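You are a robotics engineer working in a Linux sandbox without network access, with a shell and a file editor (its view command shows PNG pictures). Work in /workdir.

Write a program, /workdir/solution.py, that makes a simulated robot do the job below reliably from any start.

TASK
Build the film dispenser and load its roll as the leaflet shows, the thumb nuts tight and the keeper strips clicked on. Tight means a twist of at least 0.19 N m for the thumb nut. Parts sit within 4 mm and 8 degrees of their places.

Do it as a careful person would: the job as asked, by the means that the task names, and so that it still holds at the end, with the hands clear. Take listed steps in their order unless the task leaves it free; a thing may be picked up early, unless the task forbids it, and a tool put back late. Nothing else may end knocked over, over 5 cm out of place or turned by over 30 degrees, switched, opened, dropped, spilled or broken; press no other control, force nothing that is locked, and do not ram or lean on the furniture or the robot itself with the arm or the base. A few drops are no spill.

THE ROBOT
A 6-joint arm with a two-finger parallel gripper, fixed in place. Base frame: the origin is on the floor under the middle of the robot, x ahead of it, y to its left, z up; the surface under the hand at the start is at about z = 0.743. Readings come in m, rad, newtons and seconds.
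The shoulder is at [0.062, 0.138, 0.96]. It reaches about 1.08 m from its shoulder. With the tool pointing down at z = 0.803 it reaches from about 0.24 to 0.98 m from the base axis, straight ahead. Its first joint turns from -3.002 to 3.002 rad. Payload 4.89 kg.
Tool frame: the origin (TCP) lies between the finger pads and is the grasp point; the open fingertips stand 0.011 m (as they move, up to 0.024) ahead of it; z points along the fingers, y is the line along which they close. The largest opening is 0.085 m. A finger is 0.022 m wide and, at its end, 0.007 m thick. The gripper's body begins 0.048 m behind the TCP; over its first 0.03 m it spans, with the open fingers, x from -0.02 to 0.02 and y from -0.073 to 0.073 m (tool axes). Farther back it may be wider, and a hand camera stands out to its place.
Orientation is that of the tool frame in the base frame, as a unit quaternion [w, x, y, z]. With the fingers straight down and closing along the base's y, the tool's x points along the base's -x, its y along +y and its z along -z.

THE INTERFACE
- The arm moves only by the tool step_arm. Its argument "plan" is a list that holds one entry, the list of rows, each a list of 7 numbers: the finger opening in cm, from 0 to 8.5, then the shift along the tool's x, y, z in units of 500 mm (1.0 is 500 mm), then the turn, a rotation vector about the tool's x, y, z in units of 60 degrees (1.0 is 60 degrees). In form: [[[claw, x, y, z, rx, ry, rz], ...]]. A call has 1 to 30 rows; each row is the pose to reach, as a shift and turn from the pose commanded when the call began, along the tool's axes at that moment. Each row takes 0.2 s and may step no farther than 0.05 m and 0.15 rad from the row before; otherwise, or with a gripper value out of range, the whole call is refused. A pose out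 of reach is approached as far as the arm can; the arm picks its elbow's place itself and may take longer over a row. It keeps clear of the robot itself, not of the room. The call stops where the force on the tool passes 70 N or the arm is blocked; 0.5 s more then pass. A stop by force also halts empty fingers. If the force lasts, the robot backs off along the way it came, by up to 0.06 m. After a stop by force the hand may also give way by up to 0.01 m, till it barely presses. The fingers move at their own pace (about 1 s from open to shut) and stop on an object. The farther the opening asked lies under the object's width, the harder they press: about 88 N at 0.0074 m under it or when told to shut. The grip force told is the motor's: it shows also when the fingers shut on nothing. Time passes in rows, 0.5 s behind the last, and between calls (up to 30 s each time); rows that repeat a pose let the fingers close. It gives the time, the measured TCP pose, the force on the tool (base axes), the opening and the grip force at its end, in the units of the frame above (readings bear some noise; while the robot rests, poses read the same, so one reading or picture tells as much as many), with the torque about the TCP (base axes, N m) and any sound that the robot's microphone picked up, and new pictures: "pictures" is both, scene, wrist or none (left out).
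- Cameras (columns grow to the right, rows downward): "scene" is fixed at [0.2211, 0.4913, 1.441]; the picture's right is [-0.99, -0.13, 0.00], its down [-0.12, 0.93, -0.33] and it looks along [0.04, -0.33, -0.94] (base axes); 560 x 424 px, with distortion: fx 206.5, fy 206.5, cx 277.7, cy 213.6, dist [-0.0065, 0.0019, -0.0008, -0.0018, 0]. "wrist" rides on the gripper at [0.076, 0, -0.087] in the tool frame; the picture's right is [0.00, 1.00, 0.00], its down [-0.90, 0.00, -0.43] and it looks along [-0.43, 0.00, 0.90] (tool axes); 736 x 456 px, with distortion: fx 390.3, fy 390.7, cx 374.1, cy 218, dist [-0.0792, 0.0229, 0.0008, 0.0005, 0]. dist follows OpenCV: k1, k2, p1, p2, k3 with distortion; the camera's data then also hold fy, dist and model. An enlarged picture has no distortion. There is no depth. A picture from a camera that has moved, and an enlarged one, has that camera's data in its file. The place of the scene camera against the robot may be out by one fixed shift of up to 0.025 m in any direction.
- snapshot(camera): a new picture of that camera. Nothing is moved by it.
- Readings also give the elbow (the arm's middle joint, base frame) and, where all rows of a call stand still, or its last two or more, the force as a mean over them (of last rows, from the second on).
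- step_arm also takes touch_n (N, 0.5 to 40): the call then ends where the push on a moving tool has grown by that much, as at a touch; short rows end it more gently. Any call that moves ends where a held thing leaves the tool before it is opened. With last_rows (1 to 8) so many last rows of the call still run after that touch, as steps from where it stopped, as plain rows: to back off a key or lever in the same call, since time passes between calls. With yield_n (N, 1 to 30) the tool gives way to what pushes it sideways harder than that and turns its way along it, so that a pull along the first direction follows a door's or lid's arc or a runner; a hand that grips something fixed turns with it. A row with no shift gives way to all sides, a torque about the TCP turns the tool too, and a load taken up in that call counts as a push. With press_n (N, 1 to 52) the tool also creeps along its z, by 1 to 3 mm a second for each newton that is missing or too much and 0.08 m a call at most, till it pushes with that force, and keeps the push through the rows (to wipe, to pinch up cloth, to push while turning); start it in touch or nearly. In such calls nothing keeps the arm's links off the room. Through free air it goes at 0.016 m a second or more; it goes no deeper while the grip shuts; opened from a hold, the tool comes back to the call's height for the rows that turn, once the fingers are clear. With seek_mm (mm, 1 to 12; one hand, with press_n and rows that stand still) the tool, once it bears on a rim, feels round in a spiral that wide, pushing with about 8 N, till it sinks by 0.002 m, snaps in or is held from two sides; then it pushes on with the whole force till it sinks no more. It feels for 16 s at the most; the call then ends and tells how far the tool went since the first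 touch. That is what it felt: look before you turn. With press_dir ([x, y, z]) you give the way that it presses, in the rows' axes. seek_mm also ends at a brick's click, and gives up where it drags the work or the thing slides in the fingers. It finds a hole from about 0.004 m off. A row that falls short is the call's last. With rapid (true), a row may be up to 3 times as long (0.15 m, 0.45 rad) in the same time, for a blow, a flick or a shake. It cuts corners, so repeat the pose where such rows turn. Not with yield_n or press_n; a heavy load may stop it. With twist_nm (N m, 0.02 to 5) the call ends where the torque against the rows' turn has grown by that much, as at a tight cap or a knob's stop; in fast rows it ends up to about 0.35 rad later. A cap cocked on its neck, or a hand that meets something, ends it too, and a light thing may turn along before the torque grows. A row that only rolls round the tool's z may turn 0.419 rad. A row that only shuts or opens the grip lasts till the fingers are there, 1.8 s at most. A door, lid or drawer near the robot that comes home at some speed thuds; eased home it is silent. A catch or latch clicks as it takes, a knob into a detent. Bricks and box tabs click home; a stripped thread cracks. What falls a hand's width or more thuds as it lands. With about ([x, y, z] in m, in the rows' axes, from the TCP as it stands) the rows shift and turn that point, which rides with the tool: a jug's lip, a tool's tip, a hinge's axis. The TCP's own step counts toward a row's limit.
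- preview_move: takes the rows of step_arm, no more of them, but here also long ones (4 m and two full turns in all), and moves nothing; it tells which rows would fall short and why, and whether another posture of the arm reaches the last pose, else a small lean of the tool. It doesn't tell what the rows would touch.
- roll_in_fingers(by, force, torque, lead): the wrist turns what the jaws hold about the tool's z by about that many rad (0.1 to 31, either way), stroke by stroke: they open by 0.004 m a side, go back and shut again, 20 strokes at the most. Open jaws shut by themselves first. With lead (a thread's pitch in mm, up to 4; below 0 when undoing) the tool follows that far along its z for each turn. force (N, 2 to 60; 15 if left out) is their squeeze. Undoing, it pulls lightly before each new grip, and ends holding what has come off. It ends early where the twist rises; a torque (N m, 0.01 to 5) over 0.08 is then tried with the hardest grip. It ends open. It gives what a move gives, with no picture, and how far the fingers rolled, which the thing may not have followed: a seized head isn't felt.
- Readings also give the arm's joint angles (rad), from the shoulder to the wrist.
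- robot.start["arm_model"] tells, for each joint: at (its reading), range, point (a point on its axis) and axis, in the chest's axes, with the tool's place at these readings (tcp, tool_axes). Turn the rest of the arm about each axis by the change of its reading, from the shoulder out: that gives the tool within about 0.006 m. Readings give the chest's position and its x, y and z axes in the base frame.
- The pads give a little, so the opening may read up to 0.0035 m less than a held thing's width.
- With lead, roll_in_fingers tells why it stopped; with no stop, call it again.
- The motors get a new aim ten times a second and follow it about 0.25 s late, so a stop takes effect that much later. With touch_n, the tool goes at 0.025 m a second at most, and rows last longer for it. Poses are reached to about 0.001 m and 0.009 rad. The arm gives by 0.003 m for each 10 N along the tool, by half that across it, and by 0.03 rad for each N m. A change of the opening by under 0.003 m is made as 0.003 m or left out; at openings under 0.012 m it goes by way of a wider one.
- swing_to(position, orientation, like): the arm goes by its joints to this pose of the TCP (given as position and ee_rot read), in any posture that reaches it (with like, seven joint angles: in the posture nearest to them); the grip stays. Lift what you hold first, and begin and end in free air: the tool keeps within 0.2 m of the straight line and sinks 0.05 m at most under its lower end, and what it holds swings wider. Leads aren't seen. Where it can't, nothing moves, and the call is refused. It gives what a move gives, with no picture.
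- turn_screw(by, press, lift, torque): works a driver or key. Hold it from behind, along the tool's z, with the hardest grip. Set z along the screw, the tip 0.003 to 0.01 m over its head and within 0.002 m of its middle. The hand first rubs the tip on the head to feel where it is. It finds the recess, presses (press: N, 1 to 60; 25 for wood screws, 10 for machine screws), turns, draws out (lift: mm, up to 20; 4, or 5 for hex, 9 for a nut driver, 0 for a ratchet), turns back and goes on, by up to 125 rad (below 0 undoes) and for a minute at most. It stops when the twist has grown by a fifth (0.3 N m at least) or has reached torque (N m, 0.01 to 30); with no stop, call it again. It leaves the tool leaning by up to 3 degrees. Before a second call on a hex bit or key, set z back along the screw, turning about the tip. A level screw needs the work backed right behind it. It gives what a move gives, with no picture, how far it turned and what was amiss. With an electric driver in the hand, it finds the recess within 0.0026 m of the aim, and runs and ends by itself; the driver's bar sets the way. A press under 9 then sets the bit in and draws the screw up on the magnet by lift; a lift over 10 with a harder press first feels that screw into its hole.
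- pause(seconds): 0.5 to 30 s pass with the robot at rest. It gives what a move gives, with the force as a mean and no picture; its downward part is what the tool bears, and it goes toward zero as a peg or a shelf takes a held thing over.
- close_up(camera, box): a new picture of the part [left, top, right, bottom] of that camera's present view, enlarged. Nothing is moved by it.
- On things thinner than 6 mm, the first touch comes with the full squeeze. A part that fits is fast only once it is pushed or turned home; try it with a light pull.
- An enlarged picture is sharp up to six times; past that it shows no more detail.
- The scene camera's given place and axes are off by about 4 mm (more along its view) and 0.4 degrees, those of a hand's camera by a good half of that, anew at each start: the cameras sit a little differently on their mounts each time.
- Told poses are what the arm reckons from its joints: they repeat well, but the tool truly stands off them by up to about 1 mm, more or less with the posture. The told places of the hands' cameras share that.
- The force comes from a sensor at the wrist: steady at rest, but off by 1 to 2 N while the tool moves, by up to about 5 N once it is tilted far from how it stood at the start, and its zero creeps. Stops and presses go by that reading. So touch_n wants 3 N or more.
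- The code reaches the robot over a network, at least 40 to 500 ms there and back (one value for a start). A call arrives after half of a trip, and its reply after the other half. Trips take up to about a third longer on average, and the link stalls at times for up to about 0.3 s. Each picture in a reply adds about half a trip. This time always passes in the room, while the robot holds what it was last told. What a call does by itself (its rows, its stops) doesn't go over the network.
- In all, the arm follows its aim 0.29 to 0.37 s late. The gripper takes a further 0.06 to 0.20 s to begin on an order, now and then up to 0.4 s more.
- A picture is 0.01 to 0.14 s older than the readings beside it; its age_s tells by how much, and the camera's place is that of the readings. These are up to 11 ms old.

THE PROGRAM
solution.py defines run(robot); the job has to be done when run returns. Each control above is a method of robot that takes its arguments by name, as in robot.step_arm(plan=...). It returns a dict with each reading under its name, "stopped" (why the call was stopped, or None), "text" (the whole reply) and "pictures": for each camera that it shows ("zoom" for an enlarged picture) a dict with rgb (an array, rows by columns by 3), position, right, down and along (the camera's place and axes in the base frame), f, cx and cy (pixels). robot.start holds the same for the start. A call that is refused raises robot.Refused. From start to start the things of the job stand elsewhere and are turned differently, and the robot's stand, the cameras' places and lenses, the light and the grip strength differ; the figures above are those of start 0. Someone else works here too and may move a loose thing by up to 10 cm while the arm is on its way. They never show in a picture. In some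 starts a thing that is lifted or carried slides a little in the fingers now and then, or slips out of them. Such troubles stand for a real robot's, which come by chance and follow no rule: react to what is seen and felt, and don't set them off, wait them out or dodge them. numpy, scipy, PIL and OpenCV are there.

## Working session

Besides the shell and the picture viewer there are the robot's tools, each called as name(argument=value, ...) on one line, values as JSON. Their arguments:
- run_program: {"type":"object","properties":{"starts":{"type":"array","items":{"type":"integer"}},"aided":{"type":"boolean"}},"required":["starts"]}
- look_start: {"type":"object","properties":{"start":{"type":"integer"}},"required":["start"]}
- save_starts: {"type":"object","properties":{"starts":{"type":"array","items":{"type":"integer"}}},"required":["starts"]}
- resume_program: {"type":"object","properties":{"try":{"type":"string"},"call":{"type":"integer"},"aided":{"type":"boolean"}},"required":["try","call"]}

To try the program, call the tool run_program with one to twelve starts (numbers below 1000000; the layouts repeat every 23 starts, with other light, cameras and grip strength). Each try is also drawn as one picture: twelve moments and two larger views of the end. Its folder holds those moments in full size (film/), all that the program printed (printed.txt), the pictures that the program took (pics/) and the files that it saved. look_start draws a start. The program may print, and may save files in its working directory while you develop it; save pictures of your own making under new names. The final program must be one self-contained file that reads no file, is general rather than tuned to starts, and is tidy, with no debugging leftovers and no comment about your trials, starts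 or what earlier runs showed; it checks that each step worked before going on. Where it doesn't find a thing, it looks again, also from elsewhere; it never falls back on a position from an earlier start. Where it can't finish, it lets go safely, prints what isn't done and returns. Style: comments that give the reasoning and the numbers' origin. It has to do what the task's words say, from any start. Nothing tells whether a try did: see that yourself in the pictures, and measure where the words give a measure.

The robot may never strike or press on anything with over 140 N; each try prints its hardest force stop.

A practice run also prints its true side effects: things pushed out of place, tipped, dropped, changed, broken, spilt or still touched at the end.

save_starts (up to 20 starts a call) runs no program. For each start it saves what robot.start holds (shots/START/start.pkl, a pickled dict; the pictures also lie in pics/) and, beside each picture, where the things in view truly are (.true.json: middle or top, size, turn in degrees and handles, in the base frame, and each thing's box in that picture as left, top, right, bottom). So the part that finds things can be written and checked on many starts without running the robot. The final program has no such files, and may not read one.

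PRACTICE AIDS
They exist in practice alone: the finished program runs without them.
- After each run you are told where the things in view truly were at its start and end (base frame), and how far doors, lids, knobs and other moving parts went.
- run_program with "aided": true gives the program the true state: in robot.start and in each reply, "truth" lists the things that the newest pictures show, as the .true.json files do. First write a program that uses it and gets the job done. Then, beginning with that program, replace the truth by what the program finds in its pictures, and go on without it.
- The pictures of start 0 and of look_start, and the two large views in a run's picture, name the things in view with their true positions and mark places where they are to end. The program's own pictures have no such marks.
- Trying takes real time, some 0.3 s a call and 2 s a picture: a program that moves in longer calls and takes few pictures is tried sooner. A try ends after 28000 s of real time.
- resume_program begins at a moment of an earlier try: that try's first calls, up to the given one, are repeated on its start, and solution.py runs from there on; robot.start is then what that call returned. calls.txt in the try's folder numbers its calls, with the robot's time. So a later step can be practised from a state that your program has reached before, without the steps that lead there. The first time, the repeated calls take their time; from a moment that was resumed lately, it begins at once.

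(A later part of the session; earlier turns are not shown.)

run_program(starts=[449,450,451,452,453,454,455,456,457,458], aided=true)

```text
start 449: the program ran to its end; ended at 1686 s after 935 calls; force stops 0; side effects: none; picture: runs/070_start449/film.png
truly, at the start (base frame, m): dispenser base middle [0.683, 0.222, 0.756], turned -49.0 degrees; side cheek middle [0.556, 0.463, 0.762], turned -56.0 degrees; side cheek middle [0.462, 0.56, 0.762], turned -66.0 degrees; cradle roller middle [0.888, 0.029, 0.761], turned -50.0 degrees; guide bar middle [0.715, -0.011, 0.747], turned 136.0 degrees; cradle roller middle [0.932, 0.066, 0.761], turned -50.0 degrees; guide bar middle [0.848, -0.005, 0.756], turned -50.0 degrees; narrow film roll middle [0.972, 0.224, 0.762], turned 28.0 degrees; dish post middle [0.398, 0.676, 0.759], turned 137.0 degrees; cup dish middle [0.257, 0.513, 0.752], turned 113.0 degrees; thumb nut middle [0.354, 0.314, 0.749], turned -160.0 degrees; thumb nut middle [0.425, 0.44, 0.749], turned 156.0 degrees; thumb nut middle [0.468, 0.321, 0.749], turned -49.0 degrees; thumb nut middle [0.313, 0.343, 0.749], turned 20.0 degrees; keeper strip middle [0.472, 0.21, 0.747], turned -129.0 degrees; keeper strip middle [0.626, 0.039, 0.747], turned 14.0 degrees
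truly, at the end (base frame, m): dispenser base middle [0.683, 0.222, 0.756], turned -49.0 degrees; side cheek middle [0.638, 0.33, 0.772], turned 131.0 degrees; side cheek middle [0.783, 0.162, 0.772], turned -49.0 degrees; cradle roller middle [0.726, 0.259, 0.775], turned -49.0 degrees; guide bar middle [0.748, 0.277, 0.781], turned 131.0 degrees; cradle roller middle [0.695, 0.233, 0.775], turned -49.0 degrees; guide bar middle [0.674, 0.213, 0.781], turned -49.0 degrees; narrow film roll middle [0.711, 0.245, 0.8], turned -49.0 degrees; dish post middle [0.631, 0.177, 0.769], turned 88.0 degrees; cup dish middle [0.631, 0.177, 0.792], turned 64.0 degrees; thumb nut middle [0.652, 0.362, 0.764], turned -33.0 degrees; thumb nut middle [0.816, 0.171, 0.764], turned -105.0 degrees; thumb nut middle [0.768, 0.13, 0.764], turned 52.0 degrees; thumb nut middle [0.604, 0.32, 0.764], turned 138.0 degrees; keeper strip middle [0.655, 0.311, 0.795], turned -49.0 degrees; keeper strip middle [0.766, 0.181, 0.795], turned 131.0 degrees
rear left nut: tightened to 0.37 N m
front left nut: tightened to 0.33 N m
rear right nut: tightened to 0.34 N m
front right nut: tightened to 0.34 N m
left keeper: the keeper has been moved
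The dispenser is built and loaded.
calls 935 clock 1686.4 wall 1809 cpu 144

start 450: the program ran to its end; ended at 1506 s after 775 calls; force stops 0; side effects: none; picture: runs/070_start450/film.png
truly, at the start (base frame, m): dispenser base middle [0.61, -0.298, 0.761], turned -128.0 degrees; side cheek middle [0.786, -0.144, 0.768], turned -129.0 degrees; side cheek middle [0.96, -0.1, 0.768], turned 156.0 degrees; cradle roller middle [0.543, -0.74, 0.762], turned 129.0 degrees; guide bar middle [0.384, -0.501, 0.763], turned -139.0 degrees; cradle roller middle [0.282, -0.41, 0.757], turned -120.0 degrees; guide bar middle [0.416, -0.538, 0.763], turned -139.0 degrees; narrow film roll middle [0.657, -0.492, 0.767], turned -123.0 degrees; dish post middle [0.89, 0.022, 0.764], turned 67.0 degrees; cup dish middle [0.7, -0.035, 0.757], turned 5.0 degrees; thumb nut middle [0.765, 0.059, 0.755], turned 52.0 degrees; thumb nut middle [0.961, 0.047, 0.755], turned -33.0 degrees; thumb nut middle [0.885, -0.035, 0.755], turned -89.0 degrees; thumb nut middle [0.832, 0.08, 0.755], turned -173.0 degrees; keeper strip middle [0.566, -0.096, 0.752], turned -43.0 degrees; keeper strip middle [0.456, -0.248, 0.752], turned -39.0 degrees
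truly, at the end (base frame, m): dispenser base middle [0.608, -0.302, 0.761], turned -128.0 degrees; side cheek middle [0.704, -0.235, 0.778], turned 52.0 degrees; side cheek middle [0.568, -0.413, 0.778], turned -128.0 degrees; cradle roller middle [0.621, -0.312, 0.781], turned -128.0 degrees; guide bar middle [0.596, -0.295, 0.786], turned -128.0 degrees; guide bar middle [0.674, -0.355, 0.786], turned -128.0 degrees; narrow film roll middle [0.636, -0.324, 0.806], turned -128.0 degrees; dish post middle [0.553, -0.26, 0.774], turned 45.0 degrees; cup dish middle [0.554, -0.26, 0.798], turned -18.0 degrees; thumb nut middle [0.534, -0.404, 0.769], turned -41.0 degrees; thumb nut middle [0.584, -0.443, 0.769], turned -123.0 degrees; thumb nut middle [0.739, -0.244, 0.769], turned -135.0 degrees; thumb nut middle [0.689, -0.205, 0.769], turned 125.0 degrees; keeper strip middle [0.688, -0.256, 0.801], turned -128.0 degrees; keeper strip middle [0.584, -0.392, 0.801], turned 53.0 degrees; leaflet middle [0.869, -0.503, 0.883], turned -132.0 degrees
right cheek: the cheek has been moved
rear left nut: tightened to 0.45 N m
front left nut: tightened to 0.43 N m
rear right nut: tightened to 0.43 N m
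front right nut: tightened to 0.44 N m
The dispenser is built and loaded.
calls 775 clock 1506.5 wall 1560 cpu 147

start 451: the program ran to its end; ended at 1376 s after 648 calls; force stops 0; side effects: none; picture: runs/070_start451/film.png
truly, at the start (base frame, m): dispenser base middle [0.668, 0.34, 0.747], turned -40.0 degrees; side cheek middle [0.504, 0.474, 0.754], turned 142.0 degrees; side cheek middle [0.428, 0.719, 0.754], turned 21.0 degrees; cradle roller middle [0.981, 0.042, 0.751], turned 130.0 degrees; guide bar middle [0.786, 0.178, 0.738], turned 44.0 degrees; cradle roller middle [0.967, 0.163, 0.754], turned -36.0 degrees; guide bar middle [0.815, 0.008, 0.738], turned 156.0 degrees; narrow film roll middle [1.072, 0.274, 0.757], turned -152.0 degrees; dish post middle [0.303, 0.461, 0.75], turned 115.0 degrees; cup dish middle [0.396, 0.386, 0.743], turned -138.0 degrees; thumb nut middle [0.367, 0.598, 0.74], turned 117.0 degrees; thumb nut middle [0.436, 0.568, 0.74], turned 14.0 degrees; thumb nut middle [0.313, 0.526, 0.74], turned 102.0 degrees; keeper strip middle [0.505, 0.25, 0.738], turned 44.0 degrees; keeper strip middle [0.639, 0.135, 0.738], turned 52.0 degrees
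truly, at the end (base frame, m): dispenser base middle [0.666, 0.339, 0.747], turned -40.0 degrees; side cheek middle [0.599, 0.448, 0.765], turned 140.0 degrees; side cheek middle [0.784, 0.292, 0.765], turned -40.0 degrees; cradle roller middle [0.678, 0.353, 0.768], turned 140.0 degrees; guide bar middle [0.658, 0.329, 0.774], turned 140.0 degrees; guide bar middle [0.726, 0.41, 0.774], turned 140.0 degrees; narrow film roll middle [0.689, 0.372, 0.795], turned 140.0 degrees; dish post middle [0.619, 0.284, 0.761], turned 90.0 degrees; cup dish middle [0.619, 0.284, 0.786], turned -148.0 degrees; thumb nut middle [0.773, 0.256, 0.756], turned -153.0 degrees; thumb nut middle [0.817, 0.308, 0.756], turned 52.0 degrees; thumb nut middle [0.61, 0.483, 0.756], turned -53.0 degrees; thumb nut middle [0.566, 0.431, 0.756], turned 51.0 degrees; keeper strip middle [0.763, 0.31, 0.79], turned 140.0 degrees; keeper strip middle [0.621, 0.43, 0.79], turned 140.0 degrees; leaflet middle [0.821, 0.628, 0.866], turned -36.0 degrees
rear left nut: tightened to 0.58 N m
front left nut: tightened to 0.48 N m
rear right nut: tightened to 0.43 N m
front right nut: tightened to 0.46 N m
The dispenser is built and loaded.
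calls 648 clock 1376.1 wall 1331 cpu 128

start 452: the program ran to its end; ended at 1392 s after 687 calls; force stops 0; side effects: none; picture: runs/070_start452/film.png
truly, at the start (base frame, m): dispenser base middle [0.574, 0.412, 0.755], turned -44.0 degrees; side cheek middle [0.453, 0.63, 0.762], turned 126.0 degrees; side cheek middle [0.331, 0.759, 0.762], turned 167.0 degrees; cradle roller middle [0.793, 0.218, 0.762], turned -47.0 degrees; guide bar middle [0.636, 0.157, 0.746], turned -41.0 degrees; cradle roller middle [0.834, 0.257, 0.762], turned -47.0 degrees; guide bar middle [0.765, 0.132, 0.756], turned 121.0 degrees; narrow film roll middle [1.004, 0.268, 0.762], turned 100.0 degrees; dish post middle [0.233, 0.549, 0.758], turned 2.0 degrees; cup dish middle [0.231, 0.651, 0.751], turned -54.0 degrees; thumb nut middle [0.643, 0.566, 0.748], turned 10.0 degrees; thumb nut middle [0.325, 0.567, 0.748], turned -50.0 degrees; thumb nut middle [0.434, 0.728, 0.748], turned 67.0 degrees; thumb nut middle [0.275, 0.464, 0.748], turned -3.0 degrees; keeper strip middle [0.455, 0.297, 0.746], turned -107.0 degrees; keeper strip middle [0.597, 0.143, 0.746], turned 44.0 degrees
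truly, at the end (base frame, m): dispenser base middle [0.575, 0.411, 0.755], turned -44.0 degrees; side cheek middle [0.516, 0.522, 0.773], turned 136.0 degrees; side cheek middle [0.689, 0.356, 0.773], turned -44.0 degrees; guide bar middle [0.566, 0.401, 0.782], turned 136.0 degrees; cradle roller middle [0.588, 0.423, 0.776], turned -44.0 degrees; guide bar middle [0.64, 0.476, 0.782], turned 136.0 degrees; narrow film roll middle [0.603, 0.438, 0.803], turned 136.0 degrees; dish post middle [0.524, 0.357, 0.769], turned -27.0 degrees; cup dish middle [0.524, 0.357, 0.794], turned -83.0 degrees; thumb nut middle [0.528, 0.557, 0.764], turned 98.0 degrees; thumb nut middle [0.676, 0.32, 0.764], turned -32.0 degrees; thumb nut middle [0.723, 0.369, 0.764], turned 88.0 degrees; thumb nut middle [0.481, 0.508, 0.764], turned 74.0 degrees; keeper strip middle [0.536, 0.502, 0.798], turned -44.0 degrees; keeper strip middle [0.669, 0.375, 0.798], turned 136.0 degrees; leaflet middle [0.725, 0.721, 0.878], turned -41.0 degrees
rear left nut: tightened to 0.45 N m
front left nut: tightened to 0.42 N m
rear right nut: tightened to 0.50 N m
front right nut: tightened to 0.42 N m
The dispenser is built and loaded.
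calls 687 clock 1391.6 wall 1372 cpu 130

start 453: the program ran to its end; ended at 1830 s after 786 calls; force stops 0; side effects: none; picture: runs/070_start453/film.png
truly, at the start (base frame, m): dispenser base middle [0.699, 0.414, 0.749], turned -42.0 degrees; side cheek middle [0.578, 0.642, 0.756], turned 148.0 degrees; side cheek middle [0.446, 0.743, 0.756], turned -157.0 degrees; cradle roller middle [0.941, 0.163, 0.756], turned -53.0 degrees; guide bar middle [0.848, 0.082, 0.751], turned -65.0 degrees; cradle roller middle [0.99, 0.199, 0.756], turned -53.0 degrees; guide bar middle [0.895, 0.128, 0.75], turned -53.0 degrees; narrow film roll middle [1.093, 0.183, 0.765], turned -54.0 degrees; dish post middle [0.444, 0.587, 0.752], turned -179.0 degrees; cup dish middle [0.482, 0.501, 0.745], turned 87.0 degrees; thumb nut middle [0.726, 0.638, 0.742], turned -142.0 degrees; thumb nut middle [0.675, 0.776, 0.742], turned -100.0 degrees; thumb nut middle [0.288, 0.603, 0.742], turned 8.0 degrees; thumb nut middle [0.358, 0.598, 0.742], turned -7.0 degrees; keeper strip middle [0.518, 0.358, 0.74], turned 46.0 degrees; keeper strip middle [0.678, 0.233, 0.74], turned 55.0 degrees
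truly, at the end (base frame, m): dispenser base middle [0.698, 0.413, 0.749], turned -42.0 degrees; side cheek middle [0.638, 0.518, 0.766], turned 138.0 degrees; side cheek middle [0.809, 0.364, 0.766], turned -42.0 degrees; guide bar middle [0.689, 0.403, 0.775], turned 138.0 degrees; cradle roller middle [0.71, 0.425, 0.769], turned -42.0 degrees; guide bar middle [0.758, 0.478, 0.775], turned -42.0 degrees; narrow film roll middle [0.723, 0.442, 0.795], turned -42.0 degrees; dish post middle [0.651, 0.36, 0.762], turned 160.0 degrees; cup dish middle [0.651, 0.361, 0.786], turned 59.0 degrees; thumb nut middle [0.798, 0.33, 0.758], turned -3.0 degrees; thumb nut middle [0.842, 0.378, 0.758], turned 105.0 degrees; thumb nut middle [0.648, 0.552, 0.758], turned 174.0 degrees; thumb nut middle [0.605, 0.503, 0.758], turned 178.0 degrees; keeper strip middle [0.789, 0.382, 0.79], turned 138.0 degrees; keeper strip middle [0.658, 0.5, 0.79], turned 138.0 degrees; leaflet middle [0.993, 0.543, 0.863], turned -45.0 degrees
rear left nut: tightened to 0.52 N m
front left nut: tightened to 0.42 N m
rear right nut: tightened to 0.43 N m
front right nut: the nut slipped out of the fingers
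front right nut: tightened to 0.43 N m
The dispenser is built and loaded.
calls 786 clock 1829.5 wall 1652 cpu 148

start 454: the program ran to its end; ended at 1418 s after 730 calls; force stops 0; side effects: none; picture: runs/070_start454/film.png
truly, at the start (base frame, m): dispenser base middle [0.648, 0.358, 0.757], turned -38.0 degrees; side cheek middle [0.519, 0.567, 0.765], turned -31.0 degrees; side cheek middle [0.417, 0.665, 0.765], turned 48.0 degrees; cradle roller middle [0.885, 0.151, 0.763], turned -39.0 degrees; guide bar middle [0.763, 0.059, 0.748], turned -58.0 degrees; cradle roller middle [0.92, 0.194, 0.763], turned -39.0 degrees; guide bar middle [0.853, 0.11, 0.757], turned -39.0 degrees; narrow film roll middle [0.991, 0.373, 0.764], turned 141.0 degrees; dish post middle [0.296, 0.542, 0.761], turned -59.0 degrees; cup dish middle [0.384, 0.444, 0.753], turned -41.0 degrees; thumb nut middle [0.66, 0.552, 0.75], turned -150.0 degrees; thumb nut middle [0.353, 0.586, 0.75], turned 47.0 degrees; thumb nut middle [0.259, 0.675, 0.75], turned 57.0 degrees; thumb nut middle [0.541, 0.693, 0.75], turned -100.0 degrees; keeper strip middle [0.47, 0.315, 0.748], turned 50.0 degrees; keeper strip middle [0.462, 0.268, 0.748], turned 47.0 degrees
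truly, at the end (base frame, m): dispenser base middle [0.648, 0.36, 0.757], turned -39.0 degrees; side cheek middle [0.578, 0.469, 0.776], turned 141.0 degrees; side cheek middle [0.769, 0.314, 0.776], turned -39.0 degrees; cradle roller middle [0.688, 0.408, 0.779], turned -39.0 degrees; guide bar middle [0.64, 0.349, 0.785], turned 141.0 degrees; cradle roller middle [0.66, 0.374, 0.779], turned -39.0 degrees; guide bar middle [0.709, 0.433, 0.785], turned -39.0 degrees; narrow film roll middle [0.674, 0.391, 0.806], turned 141.0 degrees; dish post middle [0.602, 0.301, 0.772], turned -98.0 degrees; cup dish middle [0.602, 0.301, 0.797], turned -64.0 degrees; thumb nut middle [0.803, 0.332, 0.767], turned -98.0 degrees; thumb nut middle [0.759, 0.277, 0.767], turned 63.0 degrees; thumb nut middle [0.544, 0.451, 0.767], turned 88.0 degrees; thumb nut middle [0.588, 0.505, 0.767], turned -49.0 degrees; keeper strip middle [0.6, 0.451, 0.801], turned 141.0 degrees; keeper strip middle [0.747, 0.332, 0.801], turned 141.0 degrees
rear left nut: tightened to 0.44 N m
front left nut: tightened to 0.44 N m
rear right nut: tightened to 0.44 N m
front right nut: tightened to 0.44 N m
left keeper: the keeper has been moved
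The dispenser is built and loaded.
calls 730 clock 1417.6 wall 1454 cpu 137

start 455: the program ran to its end; ended at 1735 s after 791 calls; force stops 0; side effects: none; picture: runs/070_start455/film.png
truly, at the start (base frame, m): dispenser base middle [0.717, 0.339, 0.759], turned -42.0 degrees; side cheek middle [0.579, 0.585, 0.766], turned -124.0 degrees; side cheek middle [0.501, 0.737, 0.766], turned -166.0 degrees; cradle roller middle [0.916, 0.113, 0.765], turned -40.0 degrees; guide bar middle [0.702, 0.131, 0.75], turned -40.0 degrees; cradle roller middle [0.95, 0.154, 0.765], turned -40.0 degrees; guide bar middle [0.978, 0.304, 0.75], turned -41.0 degrees; narrow film roll middle [0.991, 0.203, 0.775], turned -40.0 degrees; dish post middle [0.321, 0.508, 0.762], turned -71.0 degrees; cup dish middle [0.377, 0.439, 0.755], turned 110.0 degrees; thumb nut middle [0.299, 0.467, 0.753], turned -46.0 degrees; thumb nut middle [0.541, 0.436, 0.753], turned 52.0 degrees; thumb nut middle [0.376, 0.584, 0.753], turned -49.0 degrees; thumb nut middle [0.252, 0.635, 0.753], turned 142.0 degrees; keeper strip middle [0.546, 0.265, 0.75], turned 53.0 degrees; keeper strip middle [0.703, 0.076, 0.75], turned -127.0 degrees
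truly, at the end (base frame, m): dispenser base middle [0.716, 0.339, 0.759], turned -42.0 degrees; side cheek middle [0.825, 0.292, 0.776], turned -42.0 degrees; side cheek middle [0.655, 0.442, 0.776], turned 138.0 degrees; cradle roller middle [0.753, 0.382, 0.779], turned -41.0 degrees; guide bar middle [0.774, 0.404, 0.785], turned -41.0 degrees; cradle roller middle [0.727, 0.352, 0.779], turned -41.0 degrees; guide bar middle [0.708, 0.329, 0.785], turned -41.0 degrees; narrow film roll middle [0.74, 0.367, 0.804], turned -41.0 degrees; dish post middle [0.67, 0.288, 0.772], turned -97.0 degrees; cup dish middle [0.67, 0.287, 0.796], turned 83.0 degrees; thumb nut middle [0.857, 0.306, 0.768], turned 166.0 degrees; thumb nut middle [0.666, 0.475, 0.768], turned -31.0 degrees; thumb nut middle [0.814, 0.258, 0.768], turned 121.0 degrees; thumb nut middle [0.623, 0.427, 0.768], turned 24.0 degrees; keeper strip middle [0.805, 0.31, 0.799], turned 138.0 degrees; keeper strip middle [0.675, 0.424, 0.799], turned -41.0 degrees
rear left nut: tightened to 0.44 N m
front left nut: tightened to 0.42 N m
rear right nut: tightened to 0.51 N m
front right nut: the nut slipped out of the fingers
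front right nut: tightened to 0.47 N m
The dispenser is built and loaded.
calls 791 clock 1734.8 wall 1591 cpu 147

start 456: the program ran to its end; ended at 1585 s after 717 calls; force stops 0; side effects: none; picture: runs/070_start456/film.png
truly, at the start (base frame, m): dispenser base middle [0.665, 0.316, 0.751], turned -50.0 degrees; side cheek middle [0.559, 0.553, 0.758], turned 145.0 degrees; side cheek middle [0.313, 0.577, 0.758], turned -67.0 degrees; cradle roller middle [0.685, 0.021, 0.746], turned -67.0 degrees; guide bar middle [0.777, 0.005, 0.75], turned -44.0 degrees; cradle roller middle [0.962, 0.106, 0.756], turned 140.0 degrees; guide bar middle [0.81, 0.04, 0.75], turned -44.0 degrees; narrow film roll middle [1.05, 0.162, 0.757], turned -82.0 degrees; dish post middle [0.407, 0.712, 0.754], turned -116.0 degrees; cup dish middle [0.37, 0.345, 0.746], turned 29.0 degrees; thumb nut middle [0.629, 0.664, 0.743], turned 145.0 degrees; thumb nut middle [0.23, 0.497, 0.743], turned 79.0 degrees; thumb nut middle [0.564, 0.178, 0.743], turned -150.0 degrees; thumb nut middle [0.297, 0.441, 0.743], turned -143.0 degrees; keeper strip middle [0.49, 0.261, 0.74], turned 39.0 degrees; keeper strip middle [0.622, 0.07, 0.74], turned 32.0 degrees
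truly, at the end (base frame, m): dispenser base middle [0.664, 0.316, 0.751], turned -50.0 degrees; side cheek middle [0.615, 0.443, 0.77], turned 129.0 degrees; side cheek middle [0.778, 0.243, 0.77], turned -51.0 degrees; cradle roller middle [0.715, 0.357, 0.773], turned 129.0 degrees; guide bar middle [0.653, 0.307, 0.78], turned -51.0 degrees; cradle roller middle [0.679, 0.328, 0.773], turned 129.0 degrees; guide bar middle [0.741, 0.379, 0.78], turned -51.0 degrees; narrow film roll middle [0.697, 0.343, 0.802], turned 129.0 degrees; dish post middle [0.604, 0.266, 0.766], turned -166.0 degrees; cup dish middle [0.604, 0.266, 0.793], turned 21.0 degrees; thumb nut middle [0.817, 0.254, 0.76], turned -153.0 degrees; thumb nut middle [0.576, 0.431, 0.76], turned 137.0 degrees; thumb nut middle [0.761, 0.208, 0.76], turned -37.0 degrees; thumb nut middle [0.632, 0.478, 0.76], turned -69.0 degrees; keeper strip middle [0.759, 0.267, 0.796], turned 129.0 degrees; keeper strip middle [0.634, 0.419, 0.796], turned 129.0 degrees
left cheek: the cheek slipped out of the fingers
rear left nut: tightened to 0.42 N m
front left nut: tightened to 0.42 N m
rear right nut: tightened to 0.44 N m
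front right nut: tightened to 0.42 N m
rear bar: the bar slipped out of the fingers
The dispenser is built and loaded.
calls 717 clock 1584.5 wall 1493 cpu 141

start 457: the program ran to its end; ended at 1455 s after 715 calls; force stops 0; side effects: none; picture: runs/070_start457/film.png
truly, at the start (base frame, m): dispenser base middle [0.65, 0.324, 0.763], turned -53.0 degrees; side cheek middle [0.541, 0.517, 0.77], turned 129.0 degrees; side cheek middle [0.423, 0.575, 0.77], turned 140.0 degrees; cradle roller middle [0.847, 0.116, 0.769], turned -56.0 degrees; guide bar middle [0.768, 0.064, 0.764], turned -56.0 degrees; cradle roller middle [0.892, 0.146, 0.769], turned -56.0 degrees; guide bar middle [0.758, -0.049, 0.754], turned -59.0 degrees; narrow film roll middle [1.057, 0.195, 0.769], turned 93.0 degrees; cup dish middle [0.37, 0.343, 0.759], turned 11.0 degrees; thumb nut middle [0.326, 0.438, 0.757], turned 17.0 degrees; keeper strip middle [0.502, 0.229, 0.754], turned 56.0 degrees; keeper strip middle [0.646, 0.102, 0.754], turned 44.0 degrees; roller rest middle [0.863, 0.127, 0.755], turned -56.0 degrees
truly, at the end (base frame, m): dispenser base middle [0.654, 0.322, 0.763], turned -52.0 degrees; side cheek middle [0.614, 0.437, 0.781], turned 128.0 degrees; side cheek middle [0.755, 0.254, 0.781], turned -52.0 degrees; guide bar middle [0.644, 0.314, 0.789], turned -52.0 degrees; cradle roller middle [0.668, 0.333, 0.783], turned -52.0 degrees; guide bar middle [0.725, 0.376, 0.789], turned -52.0 degrees; narrow film roll middle [0.684, 0.346, 0.809], turned -52.0 degrees; dish post middle [0.598, 0.279, 0.777], turned -76.0 degrees; cup dish middle [0.598, 0.28, 0.801], turned -11.0 degrees; thumb nut middle [0.789,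 0.262, 0.772], turned -159.0 degrees; thumb nut middle [0.738, 0.222, 0.772], turned -69.0 degrees; thumb nut middle [0.578, 0.428, 0.772], turned -15.0 degrees; thumb nut middle [0.63, 0.468, 0.772], turned -50.0 degrees; keeper strip middle [0.738, 0.276, 0.804], turned 128.0 degrees; keeper strip middle [0.63, 0.415, 0.804], turned 128.0 degrees; leaflet middle [0.893, 0.527, 0.877], turned -39.0 degrees
rear left nut: the nut has been moved
rear left nut: tightened to 0.44 N m
front left nut: tightened to 0.46 N m
rear right nut: tightened to 0.45 N m
front right nut: tightened to 0.44 N m
The dispenser is built and loaded.
calls 715 clock 1455.3 wall 1452 cpu 142

start 458: the program ran to its end; ended at 1611 s after 716 calls; force stops 0; side effects: none; picture: runs/070_start458/film.png
truly, at the start (base frame, m): dispenser base middle [0.668, 0.401, 0.751], turned -42.0 degrees; side cheek middle [0.573, 0.654, 0.758], turned -35.0 degrees; side cheek middle [0.469, 0.779, 0.758], turned 121.0 degrees; cradle roller middle [0.865, 0.209, 0.757], turned -38.0 degrees; guide bar middle [0.798, 0.124, 0.752], turned -38.0 degrees; cradle roller middle [0.903, 0.257, 0.757], turned -38.0 degrees; guide bar middle [0.788, 0.099, 0.749], turned 148.0 degrees; narrow film roll middle [1.083, 0.302, 0.757], turned -107.0 degrees; dish post middle [0.402, 0.69, 0.754], turned 94.0 degrees; cup dish middle [0.33, 0.46, 0.748], turned -73.0 degrees; thumb nut middle [0.313, 0.682, 0.745], turned 100.0 degrees; thumb nut middle [0.508, 0.562, 0.745], turned -88.0 degrees; thumb nut middle [0.347, 0.62, 0.745], turned 74.0 degrees; thumb nut middle [0.243, 0.675, 0.745], turned -159.0 degrees; keeper strip middle [0.446, 0.383, 0.742], turned -114.0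 degrees; keeper strip middle [0.636, 0.194, 0.742], turned 49.0 degrees
truly, at the end (base frame, m): dispenser base middle [0.668, 0.401, 0.751], turned -43.0 degrees; side cheek middle [0.611, 0.507, 0.769], turned 137.0 degrees; side cheek middle [0.778, 0.351, 0.769], turned -44.0 degrees; cradle roller middle [0.708, 0.444, 0.771], turned -43.0 degrees; guide bar middle [0.729, 0.467, 0.777], turned 137.0 degrees; cradle roller middle [0.681, 0.414, 0.771], turned -43.0 degrees; guide bar middle [0.66, 0.392, 0.777], turned -43.0 degrees; narrow film roll middle [0.695, 0.428, 0.797], turned 137.0 degrees; dish post middle [0.62, 0.351, 0.765], turned 50.0 degrees; cup dish middle [0.621, 0.35, 0.789], turned -102.0 degrees; thumb nut middle [0.622, 0.54, 0.76], turned 81.0 degrees; thumb nut middle [0.81, 0.364, 0.76], turned -136.0 degrees; thumb nut middle [0.765, 0.317, 0.76], turned 18.0 degrees; thumb nut middle [0.577, 0.493, 0.76], turned -171.0 degrees; keeper strip middle [0.758, 0.369, 0.792], turned -44.0 degrees; keeper strip middle [0.63, 0.489, 0.792], turned 137.0 degrees
rear left nut: tightened to 0.43 N m
front left nut: tightened to 0.42 N m
rear right nut: tightened to 0.46 N m
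front right nut: tightened to 0.44 N m
The dispenser is built and loaded.
calls 716 clock 1610.7 wall 1569 cpu 133
```

```bash
cd /workdir && sh dev/final.sh && cp solution.py dev/final_c.py && wc -l solution.py && grep -n -i -E "truth|hook|open\(|pickle|json" solution.py | head -20
```

```text
unused run
undefined {'setback'}
2383 lines; []
2383 solution.py
```

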